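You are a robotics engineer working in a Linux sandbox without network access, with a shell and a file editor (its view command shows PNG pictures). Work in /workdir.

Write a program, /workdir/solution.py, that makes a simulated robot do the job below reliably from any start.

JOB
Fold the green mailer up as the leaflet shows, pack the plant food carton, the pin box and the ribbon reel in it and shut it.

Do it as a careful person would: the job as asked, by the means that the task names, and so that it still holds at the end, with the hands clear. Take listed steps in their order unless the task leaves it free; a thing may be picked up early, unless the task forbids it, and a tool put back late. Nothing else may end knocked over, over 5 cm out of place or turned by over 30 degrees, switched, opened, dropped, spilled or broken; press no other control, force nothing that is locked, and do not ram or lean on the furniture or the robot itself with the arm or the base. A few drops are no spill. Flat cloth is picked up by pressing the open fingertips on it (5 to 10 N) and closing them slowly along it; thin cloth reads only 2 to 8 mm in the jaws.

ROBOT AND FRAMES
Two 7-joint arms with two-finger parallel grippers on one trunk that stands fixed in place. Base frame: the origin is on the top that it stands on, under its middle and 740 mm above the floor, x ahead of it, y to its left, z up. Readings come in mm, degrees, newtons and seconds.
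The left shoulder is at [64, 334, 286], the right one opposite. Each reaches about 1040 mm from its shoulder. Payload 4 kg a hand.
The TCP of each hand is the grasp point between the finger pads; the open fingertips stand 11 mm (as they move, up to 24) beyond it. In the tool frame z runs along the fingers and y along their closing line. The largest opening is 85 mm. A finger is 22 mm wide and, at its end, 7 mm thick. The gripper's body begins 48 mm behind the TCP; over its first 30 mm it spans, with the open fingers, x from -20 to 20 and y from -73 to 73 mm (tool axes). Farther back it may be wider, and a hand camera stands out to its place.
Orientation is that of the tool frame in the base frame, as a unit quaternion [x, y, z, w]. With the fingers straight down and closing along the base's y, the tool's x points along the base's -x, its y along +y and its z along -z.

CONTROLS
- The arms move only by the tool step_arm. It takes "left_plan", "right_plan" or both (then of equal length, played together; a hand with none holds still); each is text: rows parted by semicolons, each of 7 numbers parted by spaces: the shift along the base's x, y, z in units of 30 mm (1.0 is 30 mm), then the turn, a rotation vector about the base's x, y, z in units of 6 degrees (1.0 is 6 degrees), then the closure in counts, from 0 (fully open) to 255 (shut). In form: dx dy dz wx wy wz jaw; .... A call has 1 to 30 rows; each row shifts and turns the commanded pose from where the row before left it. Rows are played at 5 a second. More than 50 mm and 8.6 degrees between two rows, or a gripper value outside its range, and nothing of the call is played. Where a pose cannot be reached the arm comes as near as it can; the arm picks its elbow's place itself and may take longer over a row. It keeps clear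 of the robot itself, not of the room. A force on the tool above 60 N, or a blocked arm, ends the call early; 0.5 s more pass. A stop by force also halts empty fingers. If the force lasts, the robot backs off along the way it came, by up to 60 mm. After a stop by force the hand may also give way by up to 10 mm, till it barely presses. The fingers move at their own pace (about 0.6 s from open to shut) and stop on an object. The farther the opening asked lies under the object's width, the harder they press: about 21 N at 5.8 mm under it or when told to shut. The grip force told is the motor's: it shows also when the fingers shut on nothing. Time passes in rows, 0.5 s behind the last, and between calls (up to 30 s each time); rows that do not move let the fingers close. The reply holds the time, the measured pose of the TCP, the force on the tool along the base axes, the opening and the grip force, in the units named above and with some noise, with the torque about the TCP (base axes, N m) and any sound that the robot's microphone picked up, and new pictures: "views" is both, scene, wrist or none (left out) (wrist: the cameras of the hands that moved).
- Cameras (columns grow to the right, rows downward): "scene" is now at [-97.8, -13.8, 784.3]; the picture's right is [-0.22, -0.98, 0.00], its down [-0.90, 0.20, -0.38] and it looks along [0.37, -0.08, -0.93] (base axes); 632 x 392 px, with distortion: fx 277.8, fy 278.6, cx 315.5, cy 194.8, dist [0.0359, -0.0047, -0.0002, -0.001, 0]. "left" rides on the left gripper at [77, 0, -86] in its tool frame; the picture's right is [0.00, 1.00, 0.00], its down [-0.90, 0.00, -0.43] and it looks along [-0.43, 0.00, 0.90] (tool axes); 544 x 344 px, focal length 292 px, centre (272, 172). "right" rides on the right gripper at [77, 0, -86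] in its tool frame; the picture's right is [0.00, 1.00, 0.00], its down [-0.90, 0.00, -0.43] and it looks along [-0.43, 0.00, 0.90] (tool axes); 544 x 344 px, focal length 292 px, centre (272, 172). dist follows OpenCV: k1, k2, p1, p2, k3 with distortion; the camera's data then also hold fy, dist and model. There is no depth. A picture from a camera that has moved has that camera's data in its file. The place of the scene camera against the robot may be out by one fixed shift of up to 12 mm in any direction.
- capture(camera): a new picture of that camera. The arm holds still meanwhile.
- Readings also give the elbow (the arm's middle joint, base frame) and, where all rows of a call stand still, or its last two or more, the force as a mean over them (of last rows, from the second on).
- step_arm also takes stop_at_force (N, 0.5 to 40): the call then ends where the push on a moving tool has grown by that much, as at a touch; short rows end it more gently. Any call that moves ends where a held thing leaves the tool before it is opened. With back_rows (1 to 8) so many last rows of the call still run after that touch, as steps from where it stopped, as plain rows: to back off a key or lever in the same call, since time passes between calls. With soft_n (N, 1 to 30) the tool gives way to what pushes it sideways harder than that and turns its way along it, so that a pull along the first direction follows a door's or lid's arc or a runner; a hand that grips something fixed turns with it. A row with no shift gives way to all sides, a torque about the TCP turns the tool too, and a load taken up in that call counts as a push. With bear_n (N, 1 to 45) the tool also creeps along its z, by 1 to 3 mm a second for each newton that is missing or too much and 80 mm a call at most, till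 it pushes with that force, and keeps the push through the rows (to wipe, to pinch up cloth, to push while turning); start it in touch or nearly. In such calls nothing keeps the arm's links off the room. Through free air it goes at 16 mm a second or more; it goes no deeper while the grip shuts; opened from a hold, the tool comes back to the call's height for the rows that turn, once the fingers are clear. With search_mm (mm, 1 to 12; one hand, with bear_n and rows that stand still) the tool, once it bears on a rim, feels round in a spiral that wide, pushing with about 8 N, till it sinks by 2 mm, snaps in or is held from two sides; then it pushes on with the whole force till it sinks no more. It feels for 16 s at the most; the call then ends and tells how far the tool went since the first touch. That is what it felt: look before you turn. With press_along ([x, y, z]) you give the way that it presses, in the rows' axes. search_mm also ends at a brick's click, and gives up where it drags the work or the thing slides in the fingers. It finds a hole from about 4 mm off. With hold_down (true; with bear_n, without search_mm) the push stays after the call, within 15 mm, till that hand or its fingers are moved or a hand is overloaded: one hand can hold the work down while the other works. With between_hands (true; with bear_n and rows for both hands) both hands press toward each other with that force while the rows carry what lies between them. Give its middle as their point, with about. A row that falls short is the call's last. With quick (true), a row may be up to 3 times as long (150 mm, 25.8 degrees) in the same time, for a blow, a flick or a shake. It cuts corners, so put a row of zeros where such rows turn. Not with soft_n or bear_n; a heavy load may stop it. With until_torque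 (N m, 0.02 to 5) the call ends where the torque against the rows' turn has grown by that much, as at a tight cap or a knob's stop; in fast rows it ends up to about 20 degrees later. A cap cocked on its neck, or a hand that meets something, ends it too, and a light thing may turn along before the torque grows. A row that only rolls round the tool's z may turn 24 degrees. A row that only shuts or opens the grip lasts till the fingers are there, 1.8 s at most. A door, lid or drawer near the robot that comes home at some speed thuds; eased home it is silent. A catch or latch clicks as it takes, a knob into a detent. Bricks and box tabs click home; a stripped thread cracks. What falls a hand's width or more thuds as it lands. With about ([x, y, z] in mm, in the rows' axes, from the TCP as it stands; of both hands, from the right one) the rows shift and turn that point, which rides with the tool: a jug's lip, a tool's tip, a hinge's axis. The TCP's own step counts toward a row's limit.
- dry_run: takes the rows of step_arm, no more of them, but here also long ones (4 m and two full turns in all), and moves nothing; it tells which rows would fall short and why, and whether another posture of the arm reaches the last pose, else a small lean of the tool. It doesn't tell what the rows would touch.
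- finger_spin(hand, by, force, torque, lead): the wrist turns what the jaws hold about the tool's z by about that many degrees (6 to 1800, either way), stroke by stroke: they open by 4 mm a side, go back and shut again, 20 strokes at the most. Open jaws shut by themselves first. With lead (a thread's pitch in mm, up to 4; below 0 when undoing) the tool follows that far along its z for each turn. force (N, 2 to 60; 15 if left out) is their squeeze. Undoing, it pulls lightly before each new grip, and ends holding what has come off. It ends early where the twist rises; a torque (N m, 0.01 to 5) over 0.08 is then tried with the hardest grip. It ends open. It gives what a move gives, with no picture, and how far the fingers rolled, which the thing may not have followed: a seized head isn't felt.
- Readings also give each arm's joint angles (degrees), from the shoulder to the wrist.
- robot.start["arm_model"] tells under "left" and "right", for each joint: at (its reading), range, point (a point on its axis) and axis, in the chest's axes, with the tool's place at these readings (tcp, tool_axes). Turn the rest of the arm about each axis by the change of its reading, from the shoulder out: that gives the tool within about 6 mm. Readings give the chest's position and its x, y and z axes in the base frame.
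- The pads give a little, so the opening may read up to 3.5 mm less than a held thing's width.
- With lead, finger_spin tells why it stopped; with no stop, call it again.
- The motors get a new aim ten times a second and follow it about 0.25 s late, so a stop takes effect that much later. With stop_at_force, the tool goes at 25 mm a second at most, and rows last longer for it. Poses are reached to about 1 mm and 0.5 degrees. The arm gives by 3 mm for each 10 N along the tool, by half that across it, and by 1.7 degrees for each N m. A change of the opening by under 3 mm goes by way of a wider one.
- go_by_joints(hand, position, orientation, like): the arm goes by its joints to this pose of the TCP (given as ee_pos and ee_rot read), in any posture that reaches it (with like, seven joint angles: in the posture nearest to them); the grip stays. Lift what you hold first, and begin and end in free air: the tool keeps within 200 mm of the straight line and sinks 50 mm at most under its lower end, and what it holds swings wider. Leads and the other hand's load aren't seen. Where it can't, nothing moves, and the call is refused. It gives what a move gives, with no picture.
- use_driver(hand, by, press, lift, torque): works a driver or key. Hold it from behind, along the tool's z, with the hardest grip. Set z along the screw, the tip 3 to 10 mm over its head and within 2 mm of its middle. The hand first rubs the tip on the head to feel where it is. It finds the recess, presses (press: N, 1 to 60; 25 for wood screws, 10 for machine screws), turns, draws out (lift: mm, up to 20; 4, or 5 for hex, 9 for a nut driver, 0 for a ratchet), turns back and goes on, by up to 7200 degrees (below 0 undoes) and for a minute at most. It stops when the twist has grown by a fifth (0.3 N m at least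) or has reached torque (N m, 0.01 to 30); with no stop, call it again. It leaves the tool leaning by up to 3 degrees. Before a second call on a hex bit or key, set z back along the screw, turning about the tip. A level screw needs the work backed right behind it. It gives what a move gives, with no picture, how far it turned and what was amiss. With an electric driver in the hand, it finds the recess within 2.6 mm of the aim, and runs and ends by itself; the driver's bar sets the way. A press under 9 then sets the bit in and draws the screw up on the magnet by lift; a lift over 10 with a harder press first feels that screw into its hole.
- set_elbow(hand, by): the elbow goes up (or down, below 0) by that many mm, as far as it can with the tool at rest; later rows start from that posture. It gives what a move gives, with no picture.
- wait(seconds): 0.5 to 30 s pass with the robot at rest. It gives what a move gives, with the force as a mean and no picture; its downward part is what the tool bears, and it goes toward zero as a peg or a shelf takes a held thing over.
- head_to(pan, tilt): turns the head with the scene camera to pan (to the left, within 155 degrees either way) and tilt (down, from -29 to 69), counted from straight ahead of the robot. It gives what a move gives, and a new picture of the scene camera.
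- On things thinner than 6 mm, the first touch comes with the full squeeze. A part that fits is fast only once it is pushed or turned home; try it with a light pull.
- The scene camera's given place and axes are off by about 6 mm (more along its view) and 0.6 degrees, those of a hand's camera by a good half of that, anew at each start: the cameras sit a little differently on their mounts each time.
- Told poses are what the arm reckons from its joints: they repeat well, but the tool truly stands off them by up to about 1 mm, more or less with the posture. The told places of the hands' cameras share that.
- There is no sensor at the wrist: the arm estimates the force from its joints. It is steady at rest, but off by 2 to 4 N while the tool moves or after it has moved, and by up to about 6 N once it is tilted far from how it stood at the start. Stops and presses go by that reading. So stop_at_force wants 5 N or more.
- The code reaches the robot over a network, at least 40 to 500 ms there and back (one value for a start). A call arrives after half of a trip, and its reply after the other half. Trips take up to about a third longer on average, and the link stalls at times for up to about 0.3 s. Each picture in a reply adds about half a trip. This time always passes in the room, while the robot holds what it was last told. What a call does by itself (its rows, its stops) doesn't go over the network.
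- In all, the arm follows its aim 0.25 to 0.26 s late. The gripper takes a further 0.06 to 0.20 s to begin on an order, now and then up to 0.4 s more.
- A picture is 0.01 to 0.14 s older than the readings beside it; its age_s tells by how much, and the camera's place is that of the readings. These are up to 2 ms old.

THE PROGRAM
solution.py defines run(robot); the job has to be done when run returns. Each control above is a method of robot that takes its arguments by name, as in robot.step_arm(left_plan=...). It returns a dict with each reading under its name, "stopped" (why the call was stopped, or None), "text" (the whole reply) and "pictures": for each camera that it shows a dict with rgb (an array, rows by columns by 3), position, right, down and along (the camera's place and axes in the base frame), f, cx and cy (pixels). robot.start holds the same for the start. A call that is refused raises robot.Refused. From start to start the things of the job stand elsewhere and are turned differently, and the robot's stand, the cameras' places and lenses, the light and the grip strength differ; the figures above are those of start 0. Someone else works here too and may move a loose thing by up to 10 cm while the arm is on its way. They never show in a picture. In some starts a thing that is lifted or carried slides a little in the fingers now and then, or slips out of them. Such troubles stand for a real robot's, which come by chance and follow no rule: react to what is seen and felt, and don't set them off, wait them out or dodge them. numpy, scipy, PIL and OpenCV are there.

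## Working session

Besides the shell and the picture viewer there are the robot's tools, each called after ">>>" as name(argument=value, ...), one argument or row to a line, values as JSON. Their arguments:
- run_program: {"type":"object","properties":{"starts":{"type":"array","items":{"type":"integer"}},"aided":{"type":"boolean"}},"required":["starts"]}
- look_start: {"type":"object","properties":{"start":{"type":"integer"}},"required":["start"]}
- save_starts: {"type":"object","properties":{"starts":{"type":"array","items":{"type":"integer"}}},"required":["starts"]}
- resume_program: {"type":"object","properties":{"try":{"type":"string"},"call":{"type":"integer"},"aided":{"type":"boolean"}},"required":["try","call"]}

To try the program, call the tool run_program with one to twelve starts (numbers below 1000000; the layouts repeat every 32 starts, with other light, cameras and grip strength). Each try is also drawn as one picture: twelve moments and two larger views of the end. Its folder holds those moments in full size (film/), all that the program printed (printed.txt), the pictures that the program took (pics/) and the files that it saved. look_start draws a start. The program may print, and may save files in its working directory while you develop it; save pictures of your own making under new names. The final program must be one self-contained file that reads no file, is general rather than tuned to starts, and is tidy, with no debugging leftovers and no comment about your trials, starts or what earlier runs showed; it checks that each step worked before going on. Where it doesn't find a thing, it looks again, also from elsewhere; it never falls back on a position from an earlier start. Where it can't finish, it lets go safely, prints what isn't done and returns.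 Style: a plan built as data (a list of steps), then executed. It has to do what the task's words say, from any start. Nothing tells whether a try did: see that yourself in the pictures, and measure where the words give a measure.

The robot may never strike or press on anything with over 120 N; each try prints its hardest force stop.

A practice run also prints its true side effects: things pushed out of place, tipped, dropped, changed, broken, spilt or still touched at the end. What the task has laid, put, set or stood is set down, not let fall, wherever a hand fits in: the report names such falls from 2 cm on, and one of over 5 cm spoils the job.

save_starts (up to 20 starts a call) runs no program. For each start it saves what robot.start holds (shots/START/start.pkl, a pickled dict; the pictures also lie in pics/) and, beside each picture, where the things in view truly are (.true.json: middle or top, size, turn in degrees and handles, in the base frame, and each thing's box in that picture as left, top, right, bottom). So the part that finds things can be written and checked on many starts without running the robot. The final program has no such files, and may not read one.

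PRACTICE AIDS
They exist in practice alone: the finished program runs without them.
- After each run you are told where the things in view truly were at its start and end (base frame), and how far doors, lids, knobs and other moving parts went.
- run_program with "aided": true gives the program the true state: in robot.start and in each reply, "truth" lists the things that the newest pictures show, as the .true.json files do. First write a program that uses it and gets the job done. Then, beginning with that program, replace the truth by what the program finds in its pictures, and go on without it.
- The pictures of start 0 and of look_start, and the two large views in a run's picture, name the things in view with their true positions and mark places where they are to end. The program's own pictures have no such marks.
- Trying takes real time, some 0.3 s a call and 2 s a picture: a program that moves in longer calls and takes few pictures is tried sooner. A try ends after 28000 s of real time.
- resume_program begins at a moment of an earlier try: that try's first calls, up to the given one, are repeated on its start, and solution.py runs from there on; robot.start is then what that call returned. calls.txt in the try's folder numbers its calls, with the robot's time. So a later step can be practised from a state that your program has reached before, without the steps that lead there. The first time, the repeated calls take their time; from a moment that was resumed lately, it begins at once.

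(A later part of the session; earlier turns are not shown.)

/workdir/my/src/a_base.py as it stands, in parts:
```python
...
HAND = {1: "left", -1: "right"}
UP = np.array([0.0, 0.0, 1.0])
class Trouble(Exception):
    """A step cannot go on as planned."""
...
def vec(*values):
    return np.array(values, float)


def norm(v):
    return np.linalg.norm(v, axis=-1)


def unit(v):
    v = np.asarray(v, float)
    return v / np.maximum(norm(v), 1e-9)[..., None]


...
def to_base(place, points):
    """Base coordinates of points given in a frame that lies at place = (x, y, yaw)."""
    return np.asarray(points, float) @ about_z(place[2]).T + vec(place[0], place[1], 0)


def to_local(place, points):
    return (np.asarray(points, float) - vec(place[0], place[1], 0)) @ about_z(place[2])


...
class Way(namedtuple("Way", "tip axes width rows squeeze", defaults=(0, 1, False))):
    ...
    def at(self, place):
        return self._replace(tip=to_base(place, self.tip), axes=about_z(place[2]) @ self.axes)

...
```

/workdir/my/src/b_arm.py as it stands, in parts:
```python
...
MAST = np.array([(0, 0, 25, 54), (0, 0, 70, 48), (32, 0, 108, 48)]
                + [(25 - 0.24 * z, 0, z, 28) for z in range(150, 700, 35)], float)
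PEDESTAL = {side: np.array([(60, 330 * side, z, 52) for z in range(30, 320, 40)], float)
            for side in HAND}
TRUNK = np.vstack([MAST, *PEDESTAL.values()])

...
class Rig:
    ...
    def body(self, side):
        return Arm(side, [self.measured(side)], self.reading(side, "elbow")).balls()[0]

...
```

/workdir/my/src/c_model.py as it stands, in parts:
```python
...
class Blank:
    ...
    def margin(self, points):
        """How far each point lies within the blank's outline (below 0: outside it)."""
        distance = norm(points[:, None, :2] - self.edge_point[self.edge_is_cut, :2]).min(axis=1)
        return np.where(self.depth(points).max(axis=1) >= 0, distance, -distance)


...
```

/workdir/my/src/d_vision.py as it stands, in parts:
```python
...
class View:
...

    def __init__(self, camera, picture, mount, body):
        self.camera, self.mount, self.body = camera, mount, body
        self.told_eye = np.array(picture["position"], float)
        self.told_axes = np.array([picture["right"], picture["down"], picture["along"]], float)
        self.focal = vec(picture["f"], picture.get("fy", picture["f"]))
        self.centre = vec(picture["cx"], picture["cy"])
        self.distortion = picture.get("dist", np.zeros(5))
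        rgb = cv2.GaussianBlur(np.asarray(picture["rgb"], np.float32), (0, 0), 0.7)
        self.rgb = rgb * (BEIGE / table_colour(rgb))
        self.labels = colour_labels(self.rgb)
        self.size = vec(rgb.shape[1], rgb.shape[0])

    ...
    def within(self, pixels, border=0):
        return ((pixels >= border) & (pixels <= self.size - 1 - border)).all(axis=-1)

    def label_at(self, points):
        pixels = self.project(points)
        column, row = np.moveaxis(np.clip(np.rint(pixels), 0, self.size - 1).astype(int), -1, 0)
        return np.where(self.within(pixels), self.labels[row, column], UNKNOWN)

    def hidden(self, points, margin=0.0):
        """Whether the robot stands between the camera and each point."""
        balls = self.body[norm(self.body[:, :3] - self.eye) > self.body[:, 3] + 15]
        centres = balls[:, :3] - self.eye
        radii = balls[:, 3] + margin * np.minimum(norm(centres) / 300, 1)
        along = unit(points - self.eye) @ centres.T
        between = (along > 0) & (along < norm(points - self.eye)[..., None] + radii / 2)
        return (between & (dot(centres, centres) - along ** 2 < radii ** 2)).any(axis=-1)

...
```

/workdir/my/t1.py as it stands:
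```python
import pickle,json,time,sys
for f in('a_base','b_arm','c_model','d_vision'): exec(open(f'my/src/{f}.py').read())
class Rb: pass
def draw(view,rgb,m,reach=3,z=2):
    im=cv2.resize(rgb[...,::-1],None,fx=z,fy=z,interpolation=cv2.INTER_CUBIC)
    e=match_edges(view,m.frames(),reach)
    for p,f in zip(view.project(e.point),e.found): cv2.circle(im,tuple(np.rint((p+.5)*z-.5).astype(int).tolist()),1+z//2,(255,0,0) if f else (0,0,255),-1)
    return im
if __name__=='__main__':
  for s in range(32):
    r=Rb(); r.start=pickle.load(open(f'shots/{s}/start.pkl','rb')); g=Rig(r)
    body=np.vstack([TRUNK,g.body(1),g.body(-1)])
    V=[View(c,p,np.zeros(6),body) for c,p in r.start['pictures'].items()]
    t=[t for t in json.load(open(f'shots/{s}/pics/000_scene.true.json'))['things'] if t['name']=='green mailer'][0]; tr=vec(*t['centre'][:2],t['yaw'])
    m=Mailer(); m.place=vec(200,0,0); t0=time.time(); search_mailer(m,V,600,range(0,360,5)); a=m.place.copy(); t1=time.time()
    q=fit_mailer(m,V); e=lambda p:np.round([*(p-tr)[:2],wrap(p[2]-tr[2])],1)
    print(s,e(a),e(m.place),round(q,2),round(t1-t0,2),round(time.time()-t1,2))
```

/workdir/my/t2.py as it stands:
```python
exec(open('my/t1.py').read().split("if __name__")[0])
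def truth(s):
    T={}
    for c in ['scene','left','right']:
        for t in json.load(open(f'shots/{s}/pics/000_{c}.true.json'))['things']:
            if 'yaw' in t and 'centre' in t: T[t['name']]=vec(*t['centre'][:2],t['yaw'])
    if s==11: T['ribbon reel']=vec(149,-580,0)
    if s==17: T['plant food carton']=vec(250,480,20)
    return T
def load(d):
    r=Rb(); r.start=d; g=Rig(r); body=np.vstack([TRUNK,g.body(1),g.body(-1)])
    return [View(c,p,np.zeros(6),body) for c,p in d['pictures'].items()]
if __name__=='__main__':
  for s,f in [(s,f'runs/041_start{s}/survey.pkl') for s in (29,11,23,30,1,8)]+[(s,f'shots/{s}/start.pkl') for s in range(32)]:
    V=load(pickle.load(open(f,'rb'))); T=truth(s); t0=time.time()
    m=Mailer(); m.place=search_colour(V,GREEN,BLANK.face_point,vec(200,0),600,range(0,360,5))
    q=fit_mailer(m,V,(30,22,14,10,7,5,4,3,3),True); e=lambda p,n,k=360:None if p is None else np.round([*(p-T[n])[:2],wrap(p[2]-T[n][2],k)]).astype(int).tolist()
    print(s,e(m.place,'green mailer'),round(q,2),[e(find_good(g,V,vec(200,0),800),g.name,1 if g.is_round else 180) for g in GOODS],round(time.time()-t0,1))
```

```bash
cd /workdir; python3 my/lay.py; cat my/lay.py; nproc; free -g
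```

```text
 0   242  -137  128 |   234  -528 -173 |   308    91  -49 |   144   170  125
 1   179   -11  101 |   177  -536  132 |   329    94  -80 |   253   281   44
 2   226   -25  108 |   264  -346  118 |   206   395  125 |   217   263  122
 3   254  -255   96 |    80  -550  147 |   266   106 -128 |    22   128  -20
 4    77   152  -86 |   274   437    3 |    16  -197  -39 |   221   -61  -45
 5   280  -165   98 |   207  -521  -33 |    91   104   81 |   154   202  -60
 6    99  -161  -88 |    53   168   -6 |   348  -404  152 |   233  -358  -30
 7   114   164 -112 |   154   589  -37 |   125  -137  157 |   326  -139 -125
 8   122  -160  -99 |   177   154   -5 |   198  -422  -63 |    86  -553  118
 9   233   -23  109 |   260  -382 -154 |    35   201  176 |   164   289  128
10   128   156  -78 |   315   410  126 |   138  -167 -108 |   288  -129   87
11   193  -280  -84 |   301    16   66 |   110  -693  158 |       ?         
12   244   109   71 |   259  -309 -102 |   260   429   59 |   397   261 -141
13   302    46  101 |   280  -257  113 |   234   349  159 |   385   280 -112
14   108   141  -89 |   284   470   74 |   126  -207 -147 |   279   -46  -79
15   165   117 -119 |   188   444   50 |    36  -164    8 |   215  -169  179
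16   164  -141   57 |   181  -430 -157 |   182   142  -27 |    20   192   69
17   121   165  -79 |       ?          |   127  -145  154 |   292   -12  -77
18   289  -157  110 |   262  -545  119 |   335    81  -29 |   148   205  -44
19   177   -71  125 |    50  -564   22 |   245   139  158 |    23   200   80
20   140   149  -63 |   299   421  167 |   211  -168 -125 |    94  -125  112
21   210  -434  -59 |   138   -96   14 |   460  -675  -77 |   518  -433   64
22   114  -156  -82 |   150   164 -127 |   327  -341  -59 |   225  -427 -158
23   215  -272   81 |    35  -595  -53 |   242    74  -21 |    38    94  107
24   181    71 -122 |   263   433  116 |   155  -216   10 |   335  -197   70
25   291    86  111 |   134  -206  102 |   342   364  156 |    75   231  146
26   203  -443  -65 |    15  -127 -122 |   519  -592    4 |   521  -448  144
27   252   -53   93 |   298  -399  116 |   242   330  108 |   133   195  179
28   210   204 -113 |   144   573  -99 |   129  -150  172 |   267   -32  157
29   108  -161  -99 |    60   176  -59 |    43  -536  177 |   322  -419 -155
30   247  -178   65 |   225  -613  -62 |   207   148  -52 |   109    88  -85
31   223   -81   67 |   261  -443   42 |   351   204 -158 |   183   228   83
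import json
for s in range(32):
    T={}
    for c in ['scene','left','right']:
        for t in json.load(open(f'shots/{s}/pics/000_{c}.true.json'))['things']: T[t['name']]=t
    f=lambda n:'%5d %5d %4d'%(*T[n]['centre'][:2],T[n]['yaw']) if n in T else '      ?         '
    print('%2d'%s,' | '.join(f(n) for n in['green mailer','plant food carton','pin box','ribbon reel']))
2
               total        used        free      shared  buff/cache   available
Mem:               3           0           3           0           0           3
Swap:              0           0           0
```

View /workdir/start0/pics/000_scene.png

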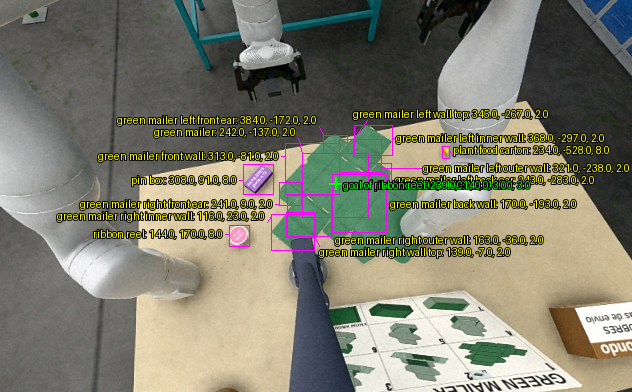

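```bash
cd /workdir; cat my/sheet.py; cat my/tab.py; cat my/t3.py; cat my/ortho.py; ls runs/041_start29 runs/041_start29/pics runs/041 runs/042* ; cat shots/29/pics/000_scene.true.json | head -c 3000
```

```text
import sys
from PIL import Image
def sheet(paths,out,cols=3,scale=1.0):
    ims=[Image.open(p).convert('RGB') for p in paths]
    ims=[i.resize((int(i.width*scale),int(i.height*scale)),Image.LANCZOS) for i in ims]
    w=max(i.width for i in ims);h=max(i.height for i in ims)
    rows=(len(ims)+cols-1)//cols
    S=Image.new('RGB',(w*cols,h*rows))
    for k,i in enumerate(ims): S.paste(i,((k%cols)*w,(k//cols)*h))
    S.save(out)
if __name__=='__main__':
    sheet(sys.argv[4:],sys.argv[1],int(sys.argv[2]),float(sys.argv[3]))
import pickle,json,numpy as np,cv2
def proj(p,P):
    P=P-p['position'];z=P@p['along'];x=P@p['right']/z;y=P@p['down']/z
    k1,k2,p1,p2,k3=p.get('dist',[0]*5);r2=x*x+y*y;f=1+k1*r2+k2*r2**2+k3*r2**3
    xd=x*f+2*p1*x*y+p2*(r2+2*x*x);yd=y*f+p1*(r2+2*y*y)+2*p2*x*y
    u=xd*p['f']+p['cx'];v=yd*p.get('fy',p['f'])+p['cy'];bad=(z<=0)|(r2>2.2)
    u[bad]=-1;v[bad]=-1
    return u.astype('f'),v.astype('f')
ims=[]
for s in range(32):
    d=pickle.load(open(f'shots/{s}/start.pkl','rb'));p=d['pictures']['scene']
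    Y,X=np.meshgrid(np.arange(750,-750,-5.),np.arange(750,-250,-5.))
    o=cv2.remap(p['rgb'][...,::-1].copy(),*proj(p,np.stack([X,Y,0*X],-1)),cv2.INTER_LINEAR)
    for x in (0,200,400,600): cv2.line(o,(0,(750-x)//5),(300,(750-x)//5),(0,0,255),1)
    cv2.line(o,(150,0),(150,200),(0,0,255),1)
    cv2.putText(o,str(s),(3,20),0,0.7,(255,255,0),2);ims.append(o)
A=[0,1,2,3,5,9,12,13,16,18,19,23,25,27,30,31];B=[s for s in range(32) if s not in A]
ims=[ims[s] for s in A]+[ims[0]*0]*2+[ims[s] for s in B]+[ims[0]*0]*2
cv2.imwrite('my/a.png',np.vstack([np.hstack(ims[i:i+6]) for i in range(0,36,6)]))
exec(open('my/t1.py').read().split("if __name__")[0])
for s,post,edge,sign in((21,(302,173),((216,240),(520,9)),((1197,277),(1199,337),(1483,226),(1228,466),(1225,266))),(26,(310,689-509),((232,753-509),(513,539-509)),((1202,785-509),(1205,838-509),(1466,740-509),(1228,962-509),(1402,860-509)))):
    o=pickle.load(open(f'runs/042_start{s}/survey.pkl','rb')); A,B=[View('scene',d['pictures']['scene'],np.zeros(6),TRUNK) for d in o]
    p=A.on_level(vec(*post)/1.3,0); a,b=[A.on_level(vec(*e)/1.3,0) for e in edge]; t=unit(b-a); n=np.cross(UP,t)
    print(s,'post',p.round(),'edge',a.round(),b.round(),n.round(2),(p@n).round(),A.eye,B.eye)
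    for q in sign:
        r=vec(*((vec(*q)-(821,0))/1.3-B.centre)/B.focal,1)@B.axes; P=B.eye+r*((p@n+15-B.eye@n)/(r@n)); print('  ',P.round(),'along',((P-a)@t).round())
import json,sys,numpy as np,cv2
def proj(p,P):
    P=P-np.array(p['position']);z=P@p['along'];x=P@p['right']/z;y=P@p['down']/z
    k1,k2,p1,p2,k3=p.get('dist',[0]*5);r2=x*x+y*y;f=1+k1*r2+k2*r2**2+k3*r2**3
    xd=x*f+2*p1*x*y+p2*(r2+2*x*x);yd=y*f+p1*(r2+2*y*y)+2*p2*x*y
    u=xd*p['f']+p['cx'];v=yd*p.get('fy',p['f'])+p['cy'];bad=(z<=0)|(r2>2.2)
    u[bad]=-1;v[bad]=-1
    return u.astype('f'),v.astype('f')
def ortho(png,x0,x1,y0,y1,z=0,sc=2,step=20):
    p=json.load(open(png[:-3]+'json')); im=cv2.imread(png)
    Y,X=np.meshgrid(np.arange(y1,y0,-1/sc),np.arange(x1,x0,-1/sc))
    o=cv2.remap(im,*proj(p,np.stack([X,Y,0*X+z],-1)),cv2.INTER_CUBIC)
    px=lambda x,y:(int((y1-y)*sc),int((x1-x)*sc))
    for x in range(x0,x1,step):
        cv2.putText(o,str(x),px(x,y1),0,0.35,(0,0,255))
        for y in range(y0,y1,step): cv2.circle(o,px(x,y),1,(0,0,255),-1)
    for y in range(y0,y1,step*2): cv2.putText(o,str(y),px(x1-6,y+6),0,0.35,(0,0,255))
    for c,r in(((0,0),52),((60,330),46),((60,-330),46)): cv2.circle(o,px(*c),int(r*sc),(255,0,0),1)
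    return o
if __name__=='__main__': cv2.imwrite('my/a.png',ortho(sys.argv[1],*map(int,sys.argv[2:])))
runs/041_start29:
calls.txt
film
film.png
pics
printed.txt
solution.py
survey.pkl

runs/041_start29/pics:
000_left.json
000_left.png
000_right.json
000_right.png
000_scene.json
000_scene.png
004_scene.json
004_scene.png
005_left.json
005_left.png
006_right.json
006_right.png

runs/042_start21:
calls.txt
film
film.png
pics
printed.txt
solution.py
survey.pkl

runs/042_start26:
calls.txt
film
film.png
pics
printed.txt
solution.py
survey.pkl
{"time_s": 0.0, "things": [{"name": "green mailer", "centre": [108.0, -161.0, 2.0], "size": [186.0, 113.0, 3.0], "yaw": -99.0, "tilt": 0, "foot_top_z": [0.0, 3.0], "box": [281, 198, 343, 247]}, {"name": "plant food carton", "centre": [60.0, 176.0, 8.0], "size": [100.0, 50.0, 16.0], "yaw": -59.0, "tilt": 0, "foot_top_z": [0.0, 16.0], "box": [208, 270, 244, 310]}, {"name": "green mailer inside", "top": [112.0, -162.0, 3.0], "size": [142.0, 86.0], "yaw": -99.0}, {"name": "pin box", "centre": [43.0, -536.0, 8.0], "size": [85.0, 45.0, 16.0], "yaw": 177.0, "tilt": 0, "foot_top_z": [0.0, 16.0], "box": [397, 172, 421, 197]}, {"name": "ribbon reel", "centre": [322.0, -419.0, 8.0], "size": [54.0, 54.0, 16.0], "yaw": -155.0, "tilt": 0, "foot_top_z": [0.0, 16.0], "box": [332, 138, 346, 152]}, {"name": "leaflet", "centre": [507.0, -103.0, 133.0], "size": [420.0, 193.0, 265.0], "yaw": -73.0, "tilt": 0, "foot_top_z": [0.0, 265.0], "box": [149, 49, 301, 198]}, {"name": "tape roll", "centre": [560.0, -650.0, 24.0], "size": [108.0, 108.0, 48.0], "yaw": -90.0, "tilt": 0, "foot_top_z": [0.0, 48.0], "box": [340, 69, 355, 96]}, {"name": "green mailer left lid wing", "centre": [304.0, -84.0, 2.0], "handles": [[319.0, -60.0, 2.0]], "moves": "turns", "axis": [0.99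, -0.16, 0.0], "pivot": [298.0, -109.0, 2.0], "now": 0.0, "shut_open": [90.0, 0.0], "box": [256, 176, 277, 200]}, {"name": "green mailer left back ear", "centre": [215.0, -62.0, 2.0], "handles": [[215.0, -42.0, 2.0]], "moves": "turns", "axis": [0.99, -0.16, 0.0], "pivot": [213.0, -87.0, 2.0], "now": 0.0, "shut_open": [90.0, 0.0], "box": [264, 200, 282, 221]}, {"name": "green mailer tuck flap", "centre": [371.0, -204.0, 2.0], "handles": [[394.0, -208.0, 2.0]], "moves": "turns", "axis": [-0.16, -0.99, 0.0], "pivot": [340.0, -199.0, 2.0], "now": -0.0, "shut_open": [90.0, 0.0], "box": [266, 149, 308, 173]}, {"name": "green mailer lid", "centre": [286.0, -190.0, 2.0], "moves": "turns", "axis": [-0.16, -0.99, 0.0], "pivot": [232.0, -181.0, 2.0], "now": -0.0, "shut_open": [90.0, 0.0], "box": [269, 160, 320, 199]}, {"name": "green mailer back wall", "centre": [198.0, -176.0, 2.0], "moves": "turns", "axis": [-0.16, -0.99, 0.0], "pivot": [164.0, -170.0, 2.0], "now": -0.0, "shut_open": [90.0, 0.0], "box": [276, 183, 329, 216]}, {"name": "green mailer left wall top", "centre": [135.0, 3.0, 2.0], "moves": "turns", "axis": [0.99, -0.16, 0.0], "pivot": [135.0, -1.0, 2.0], "now": 0.0, "shut_open": [90.0, 0.0], "box": [261, 225, 271, 250]}, {"name": "green mailer left inner wall", "centre": [141.0, 40.0, 2.0], "handles": [[146.0, 65.0, 2.0]], "moves": "turns", "axis": [0.99, -0.16, 0.0], "pivot": [136.0, 6.0, 2.0], "now": 0.0, "shut_open": [90.0, 0.0], "box": [242, 226, 269, 263]}, {"name": "green mailer left outer wall", "centre": [129.0, -35.0, 2.0], "moves": "turns", "axis": [0.99, -0.16, 0.0], "pivot": [123.0, -69.0, 2.0], "now": -0.0, "shut_open": [90.0, 0.0], "box": [262, 217, 293, 251]}, {"name": "green mailer right lid wls: cannot access 'runs/041': No such file or directory
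```

```bash
cd /workdir; python3 my/tab.py; python3 my/sheet.py my/b.png 3 0.8 runs/041_start29/pics/004_scene.png runs/041_start29/pics/005_left.png runs/041_start29/pics/006_right.png runs/041_start23/pics/004_scene.png runs/041_start23/pics/005_left.png runs/041_start23/pics/006_right.png shots/21/pics/000_scene.png shots/21/pics/000_left.png shots/21/pics/000_right.png
```

```text
(no output)
```

View /workdir/my/a.png

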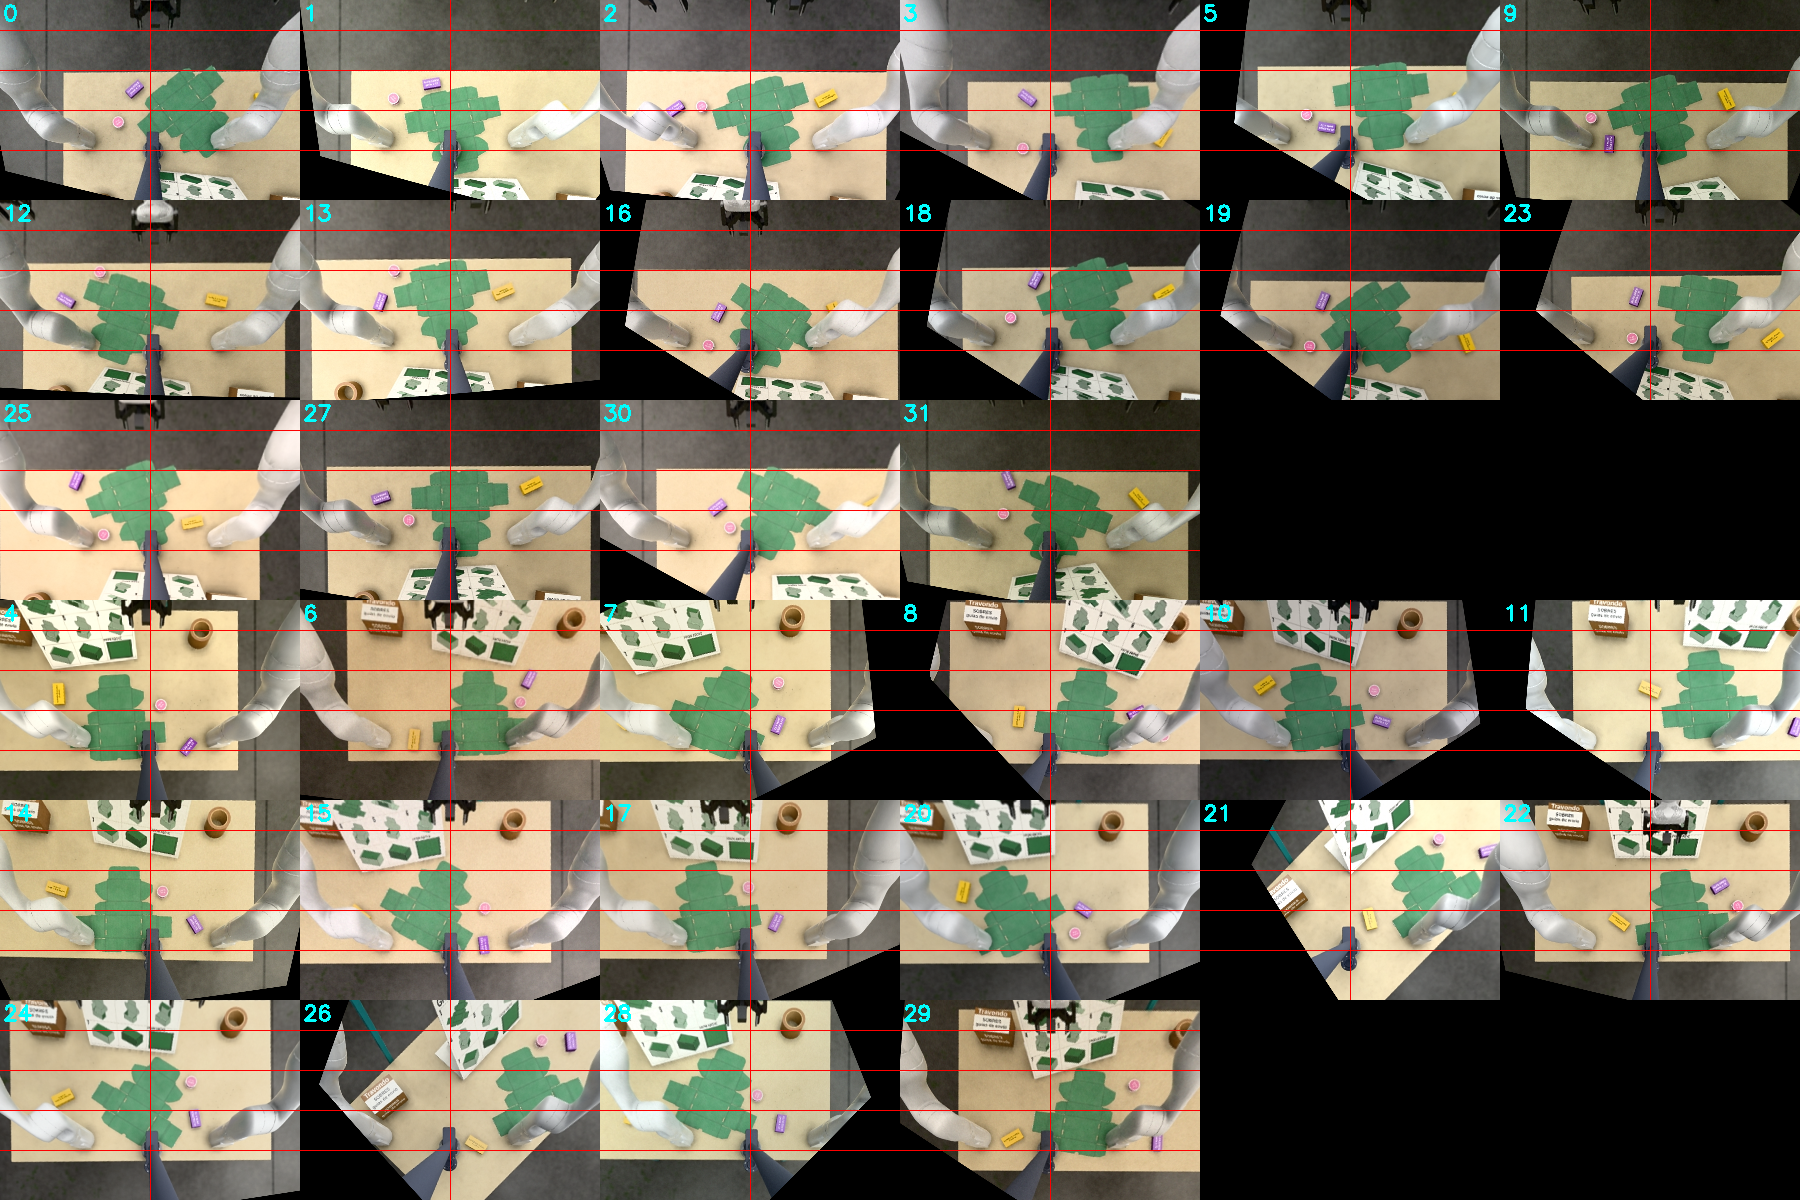

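View /workdir/my/b.png

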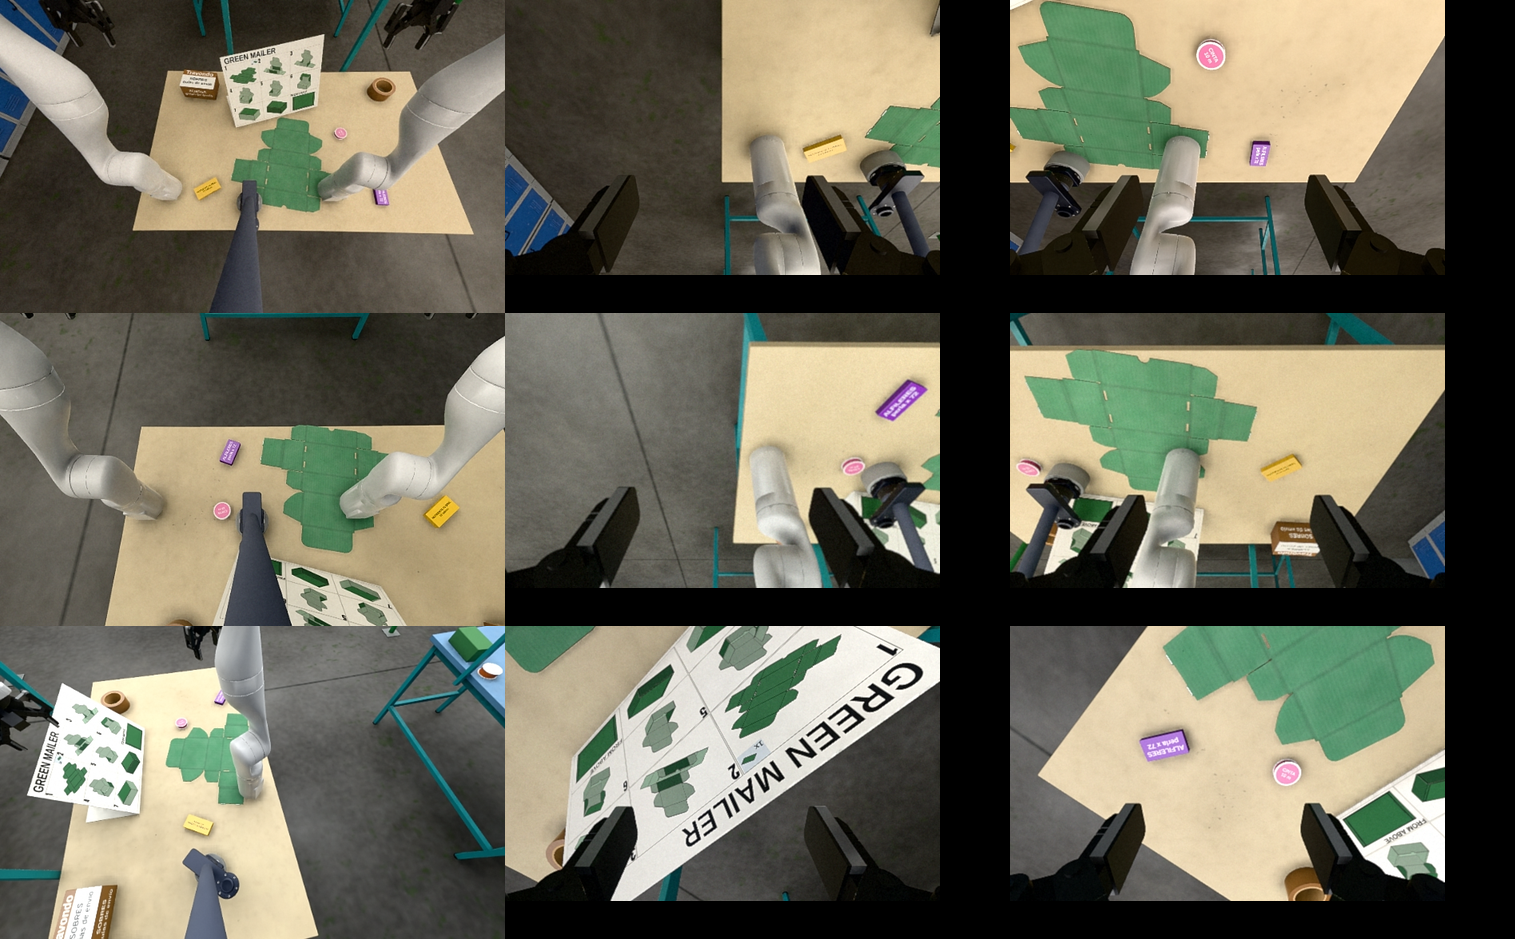

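```bash
cd /workdir; cat > my/src/f_room.py <<'EOF'
# ---------------------------------------------------------------- the bench, and ways about it

CELL = 10
GROUND = np.moveaxis(np.mgrid[-500:1200:CELL, -1000:1000:CELL, 0:1][..., 0], 0, -1).astype(float)


def on_plan(plan, points):
    """What a plan of the ground says at these points."""
    cells = np.rint((points[..., :2] - GROUND[0, 0, :2]) / CELL)
    return plan[tuple(np.moveaxis(np.clip(cells, 0, np.array(plan.shape) - 1).astype(int), -1, 0))]


def distance_plan(mask):
    """How far each cell lies from a region (below 0: within it)."""
    if not mask.any():
        return np.full(mask.shape, 1e3)
    outside, inside = ndimage.distance_transform_edt(~mask), ndimage.distance_transform_edt(mask)
    return CELL * np.where(mask, 0.5 - inside, outside - 0.5)


def convex(mask):
    outline = cv2.convexHull(cv2.findNonZero(np.uint8(mask)))
    return cv2.fillConvexPoly(np.zeros(mask.shape, np.uint8), outline, 1) > 0


class Room:
    """The bench top, the things on it that are not part of the job, and the frame behind them."""

    def __init__(self, views):
        labels = np.array([np.where(view.hidden(GROUND, 14), UNKNOWN, view.label_at(GROUND)) for view in views])
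        bare = ndimage.binary_opening((labels == TABLE).any(axis=0), iterations=2)
        pieces = ndimage.label(bare)[0]
        if not bare[norm(GROUND) < 700].any():
            raise Trouble("the bench is not in view")
        top = convex(np.isin(pieces, pieces[bare & (norm(GROUND) < 700)]))
        other = ndimage.binary_opening((labels == CLUTTER).any(axis=0) & top & ~bare)
        pieces, count = ndimage.label(ndimage.binary_closing(other, iterations=2))
        height = np.zeros(top.shape)
        for piece in (pieces == n + 1 for n in range(count)):
            if piece.sum() > 25:
                height = np.maximum(height, self.heights(convex(piece) & ~bare, views[0].eye))
        self.within, self.clear = -distance_plan(top), distance_plan(height > 0)
        self.points = np.vstack([GROUND[height > z] + UP * z for z in range(0, 280, 14)])
        self.back = self.back_edge(top, height > 0)

    @staticmethod
    def heights(piece, eye):
        """A large thing is taken to rise like a leaning board from its near edge."""
        if piece.sum() < 400:
            return 100.0 * piece
        toward = unit((eye - GROUND) * vec(1, 1, 0))
        depth = CELL * sum(on_plan(piece, GROUND + toward * step) for step in range(0, 200, CELL))
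        return np.minimum(10 + 1.35 * depth, 270) * piece

    @staticmethod
    def back_edge(top, taken):
        """The outward normal and the offset of the long edge at which the other things stand."""
        corners = cv2.boxPoints(cv2.minAreaRect(np.float32(GROUND[top][:, :2])))
        normal = unit(vec(*min(corners[1] - corners[0], corners[2] - corners[1], key=norm), 0))
        if not taken.any():
            return normal, np.inf
        normal *= np.sign(normal @ (GROUND[taken].mean(axis=0) - GROUND[top].mean(axis=0)))
        return normal, (GROUND[top] @ normal).max()


EOF
cat > my/t4.py <<'EOF'
exec(open('my/t2.py').read().split("if __name__=='__main__':\n  for s,f")[0])
for f in('e_moves','f_room'): exec(open(f'my/src/{f}.py').read())
def things(s):
    T={}
    for c in ['scene','left','right']:
        for t in json.load(open(f'shots/{s}/pics/000_{c}.true.json'))['things']: T[t['name']]=t
    return T
def plan_img(room,s,sc=2):
    im=np.zeros(room.within.shape+(3,),np.uint8); im[room.within>0]=(140,180,200)
    H=np.zeros(room.within.shape); c=((room.points[:,:2]-GROUND[0,0,:2])/10).astype(int); np.maximum.at(H,tuple(c.T),room.points[:,2]+1)
    im[H>0]=np.stack([255-H*0.9,H*0,H*0.9],-1)[H>0]
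    im=cv2.resize(im[::-1,::-1],None,fx=sc,fy=sc,interpolation=cv2.INTER_NEAREST)
    px=lambda p:(int((995-p[1])/10*sc),int((1195-p[0])/10*sc))
    for n,t in things(s).items():
        if 'size' in t and 'centre' in t:
            P=to_base(vec(*t['centre'][:2],t['yaw']),np.array([(a*t['size'][0]/2,b*t['size'][1]/2,0) for a,b in((1,1),(1,-1),(-1,-1),(-1,1))]))
            cv2.polylines(im,[np.array([px(p) for p in P])],True,(0,120,0),1)
    n,o=room.back
    if np.isfinite(o): cv2.line(im,px(n*o+np.cross(UP,n)*900),px(n*o-np.cross(UP,n)*900),(255,255,0),1)
    for c in((0,0),(60,330),(60,-330)): cv2.circle(im,px(c),5*sc,(255,255,255),1)
    return im,px
if __name__=='__main__':
    ims=[]
    for s,f in [(s,f'runs/041_start{s}/survey.pkl') for s in (29,11,23,30,1,8)]+[(s,f'runs/042_start{s}/survey.pkl') for s in (21,26)]+[(s,f'shots/{s}/start.pkl') for s in (21,26,0,2,3,4,6,7,9,10,12,13,14,15,16,17,19,20,22,24,25,28)]:
        d=pickle.load(open(f,'rb')); d=d[0] if isinstance(d,list) else d
        V=sorted(load(d),key=lambda v:v.camera!='scene'); t0=time.time(); room=Room(V); im,px=plan_img(room,s); im=im[50:330,40:390].copy()
        cv2.putText(im,f'{s} {time.time()-t0:.1f}',(3,15),0,0.5,(255,255,255)); ims.append(im)
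    cv2.imwrite('my/a.png',np.vstack([np.hstack(ims[i:i+5]) for i in range(0,30,5)]))
EOF
python3 my/t4.py
```

```text
(no output)
```

View /workdir/my/a.png

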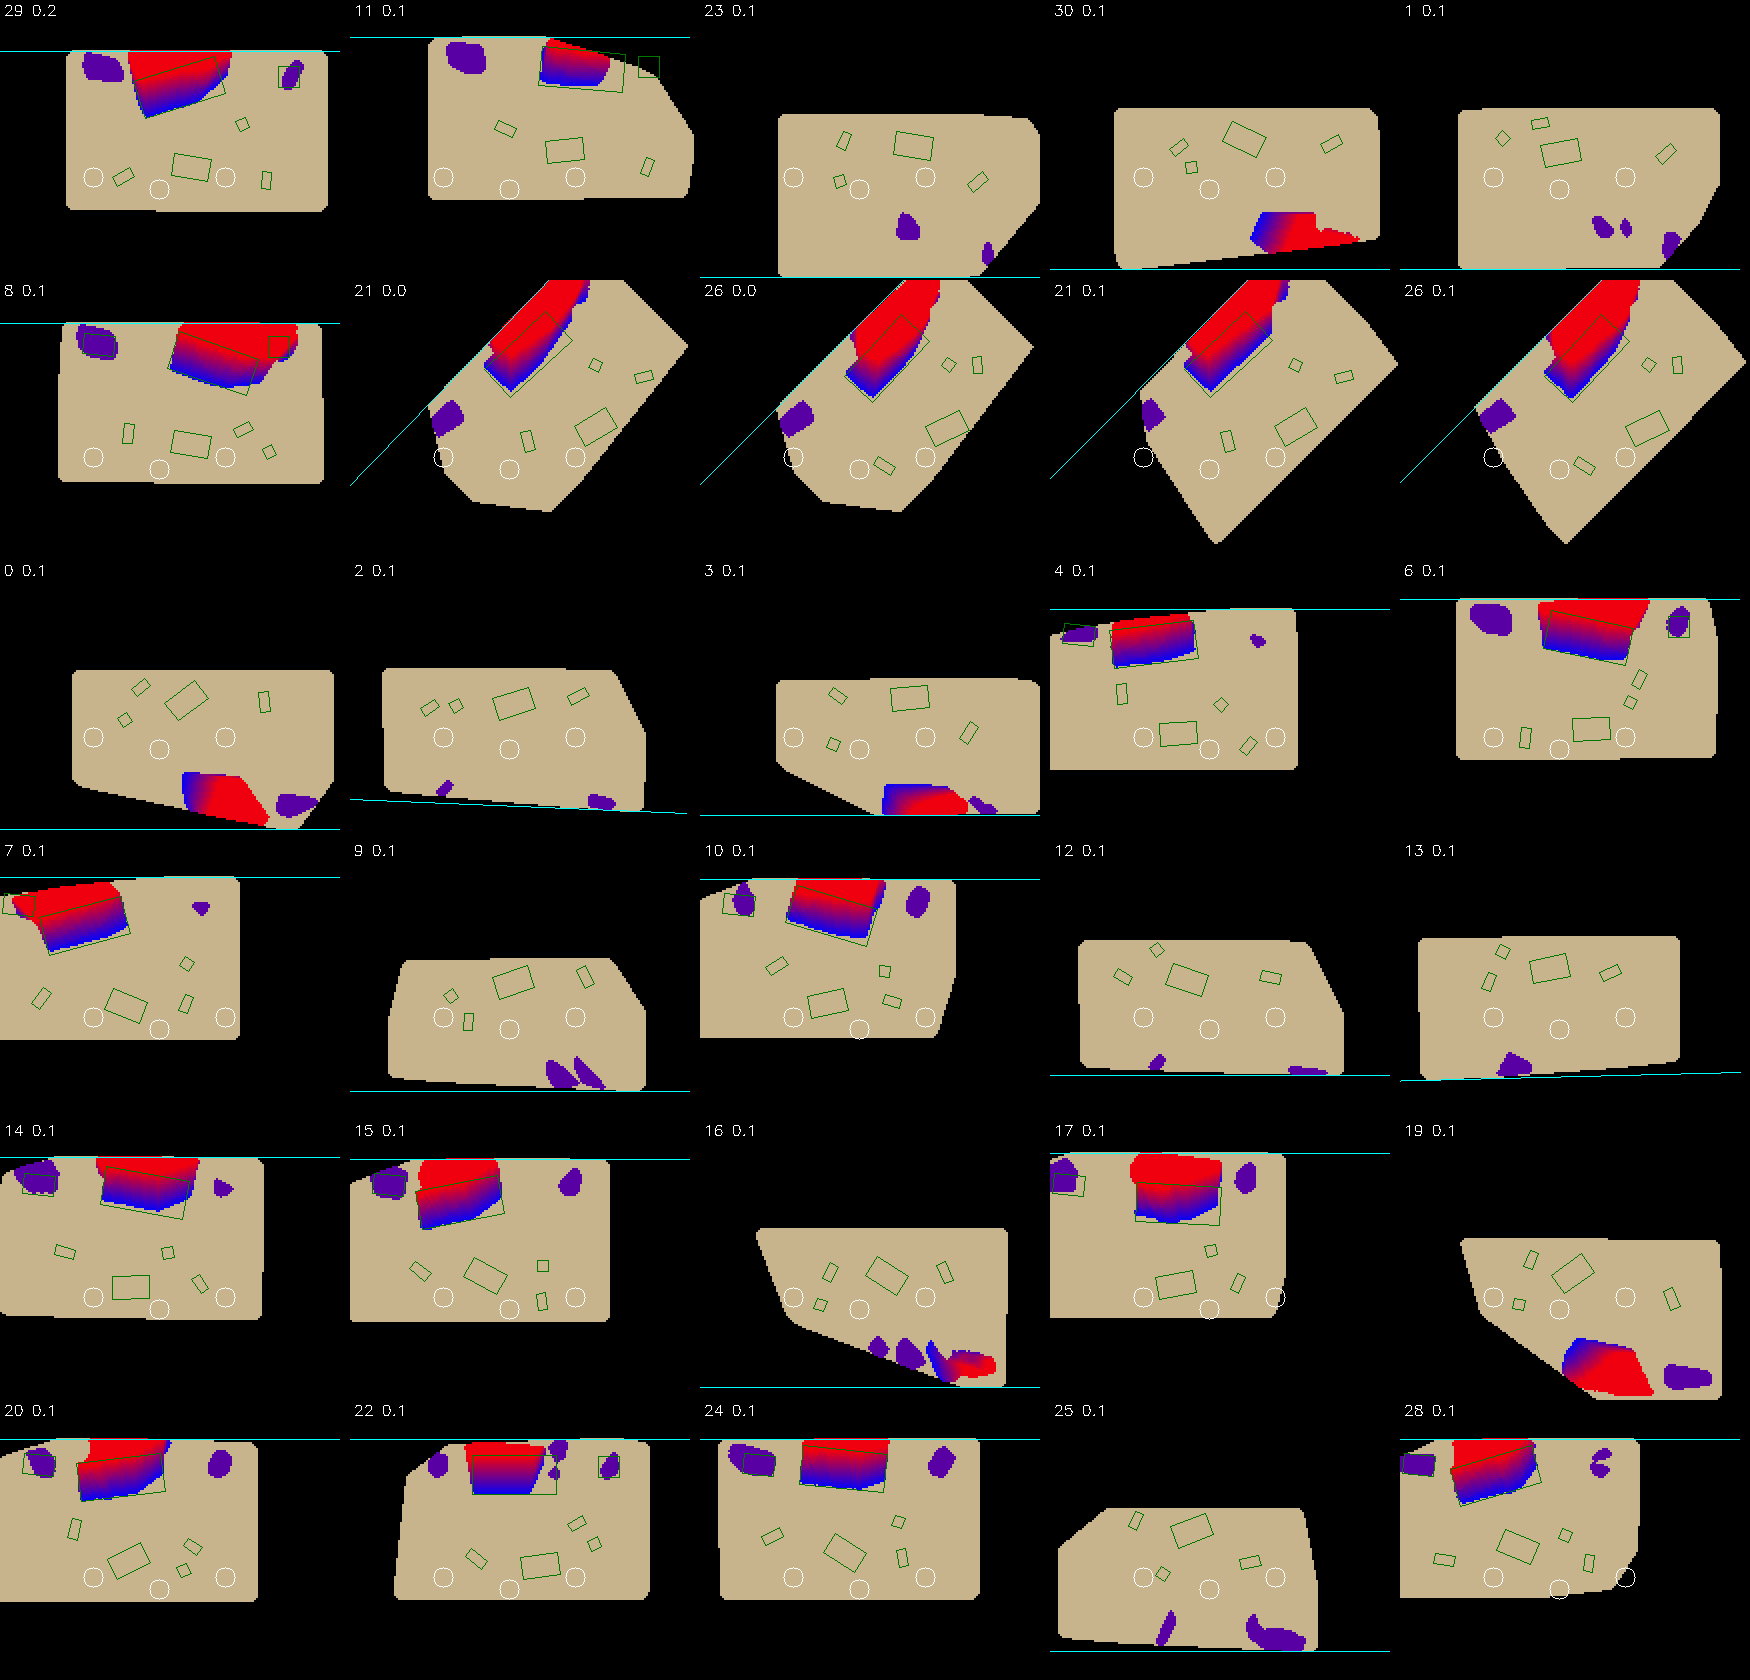

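```bash
cd /workdir; python3 - <<'EOF'
s=open('my/src/f_room.py').read()
old=s[s.index("        other = ndimage"):s.index("        self.within,")]
new='''        other = (labels == CLUTTER).any(axis=0) & top & ~bare
        pieces, count = ndimage.label(ndimage.binary_dilation(other, iterations=12, mask=top & ~bare))
        height = np.zeros(top.shape)
        for piece in (other & (pieces == n + 1) for n in range(count)):
            if piece.sum() > 40:
                height = np.maximum(height, self.heights(convex(piece) & ~bare, views[0].eye))
'''
s=s.replace(old,new)
s=s.replace("def __init__(self, views):","def __init__(self, views, blank_place):")
s=s.replace("        other = (labels","""        near = norm(GROUND[..., :2] - blank_place[:2]) < 330
        bare[near] |= BLANK.margin(to_local(blank_place, GROUND[near])) > -12
        other = (labels""")
open('my/src/f_room.py','w').write(s)
s=open('my/t4.py').read()
s=s.replace("Room(V)","Room(V,truth(s)['green mailer'])").replace("im,px=plan_img(room,s); im=im[50:330,40:390].copy()","im,px=plan_img(room,s); im=cv2.resize(im[50:330,40:390],None,fx=.8,fy=.8,interpolation=cv2.INTER_AREA)")
open('my/t4.py','w').write(s)
EOF
python3 my/t4.py
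```

```text
(no output)
```

View /workdir/my/a.png

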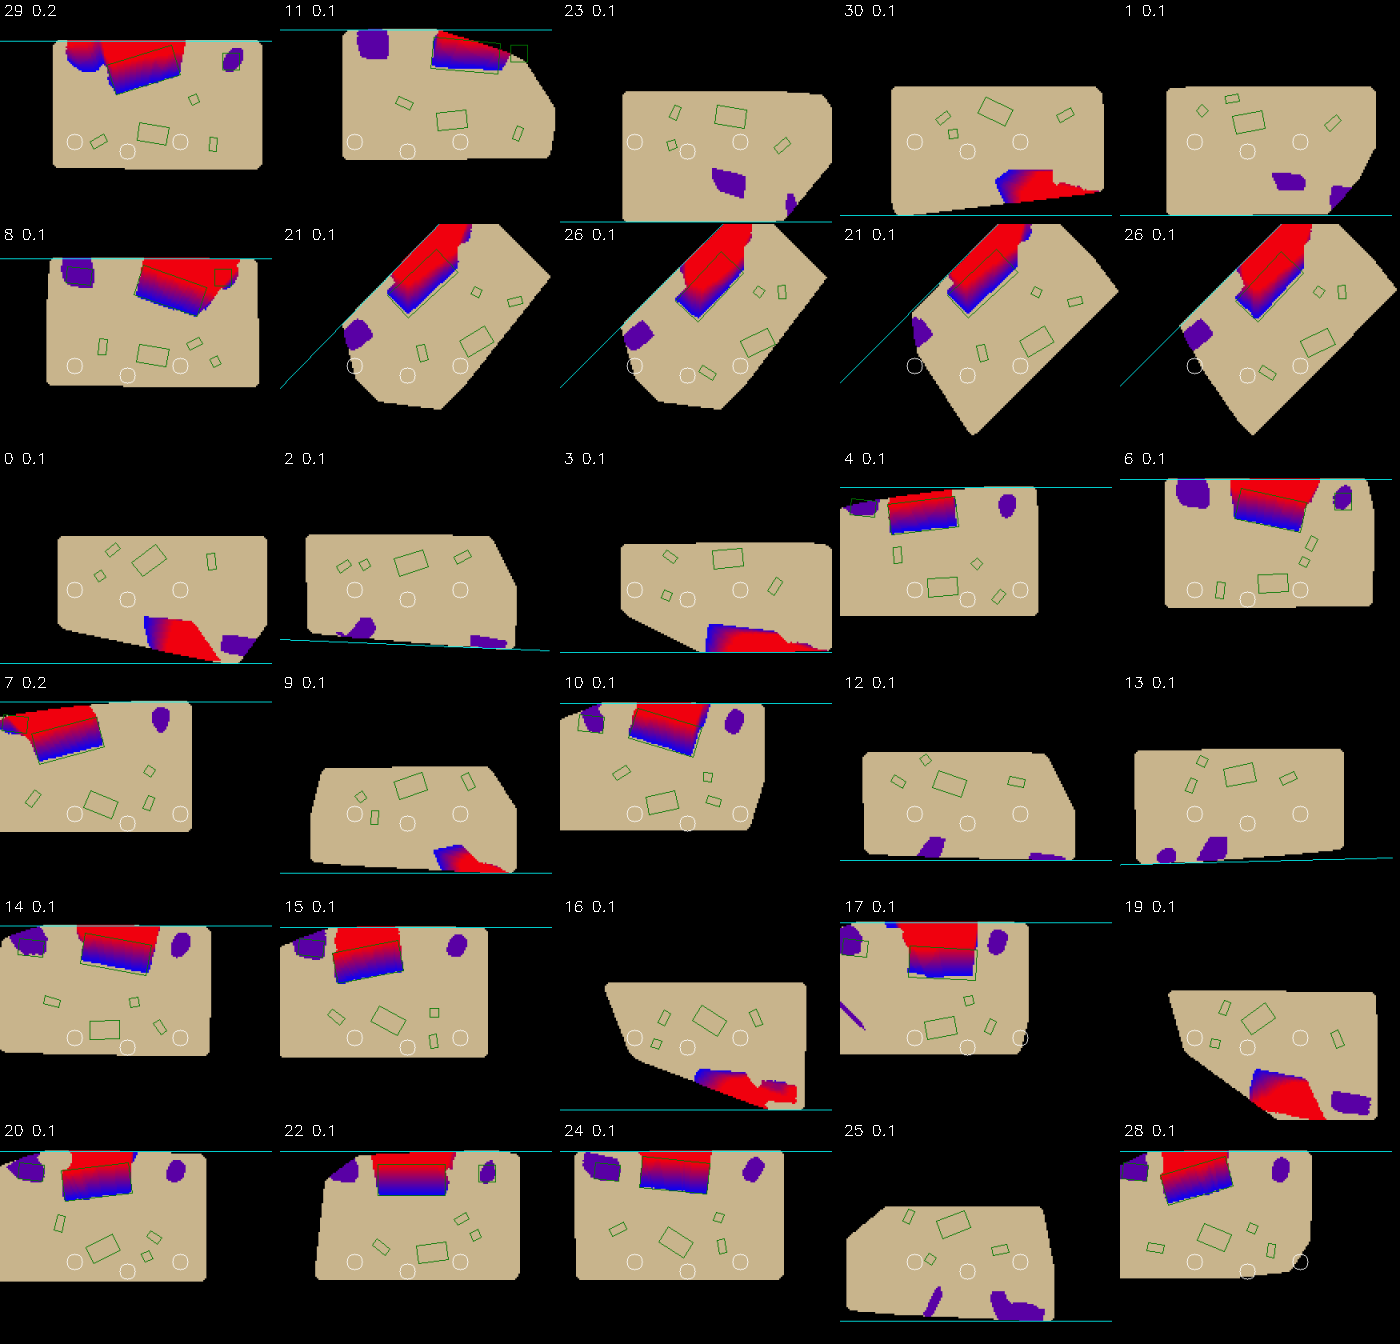

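```bash
cd /workdir; python3 - <<'EOF'
s=open('my/src/d_vision.py').read()
s=s.replace("def __init__(self, camera, picture, mount, body):\n        self.camera, self.mount, self.body = camera, mount, body","def __init__(self, camera, picture, mount, arms):\n        self.camera, self.mount, self.arms = camera, mount, arms")
s=s.replace('''    def hidden(self, points, margin=0.0):
        """Whether the robot stands between the camera and each point."""
        balls = self.body[norm(self.body[:, :3] - self.eye) > self.body[:, 3] + 15]
''','''    def hidden(self, points, margin=0.0, trunk=TRUNK):
        """Whether the robot stands between the camera and each point."""
        balls = np.vstack([self.arms, trunk])
        balls = balls[norm(balls[:, :3] - self.eye) > balls[:, 3] + 15]
''')
open('my/src/d_vision.py','w').write(s)
s=open('my/src/b_arm.py').read()
s=s.replace('''PEDESTAL = {side: np.array([(60, 330 * side, z, 52) for z in range(30, 320, 40)], float)
            for side in HAND}
TRUNK = np.vstack([MAST, *PEDESTAL.values()])''','''PEDESTALS = np.array([(60, 330 * side, z, 52) for side in HAND for z in range(30, 320, 40)], float)
TRUNK = np.vstack([MAST, PEDESTALS])''')
open('my/src/b_arm.py','w').write(s)
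s=open('my/src/f_room.py').read()
s=s.replace("labels = np.array([np.where(view.hidden(GROUND, 14), UNKNOWN, view.label_at(GROUND)) for view in views])","""labels = np.array([np.where(view.hidden(GROUND, 20, PEDESTALS), UNKNOWN, view.label_at(GROUND))
                           for view in views])""")
s=s.replace("if piece.sum() > 40:","if piece.sum() > 40 and distance_plan(convex(piece)).min() < -20:")
open('my/src/f_room.py','w').write(s)
for f in('my/t1.py','my/t2.py'):
    s=open(f).read().replace("[TRUNK,g.body","[g.body"); open(f,'w').write(s)
EOF
python3 my/t4.py; python3 -c "
import cv2; i=cv2.imread('my/a.png'); cv2.imwrite('my/a.png',cv2.resize(i,None,fx=.75,fy=.75,interpolation=cv2.INTER_AREA))"
```

```text
(no output)
```

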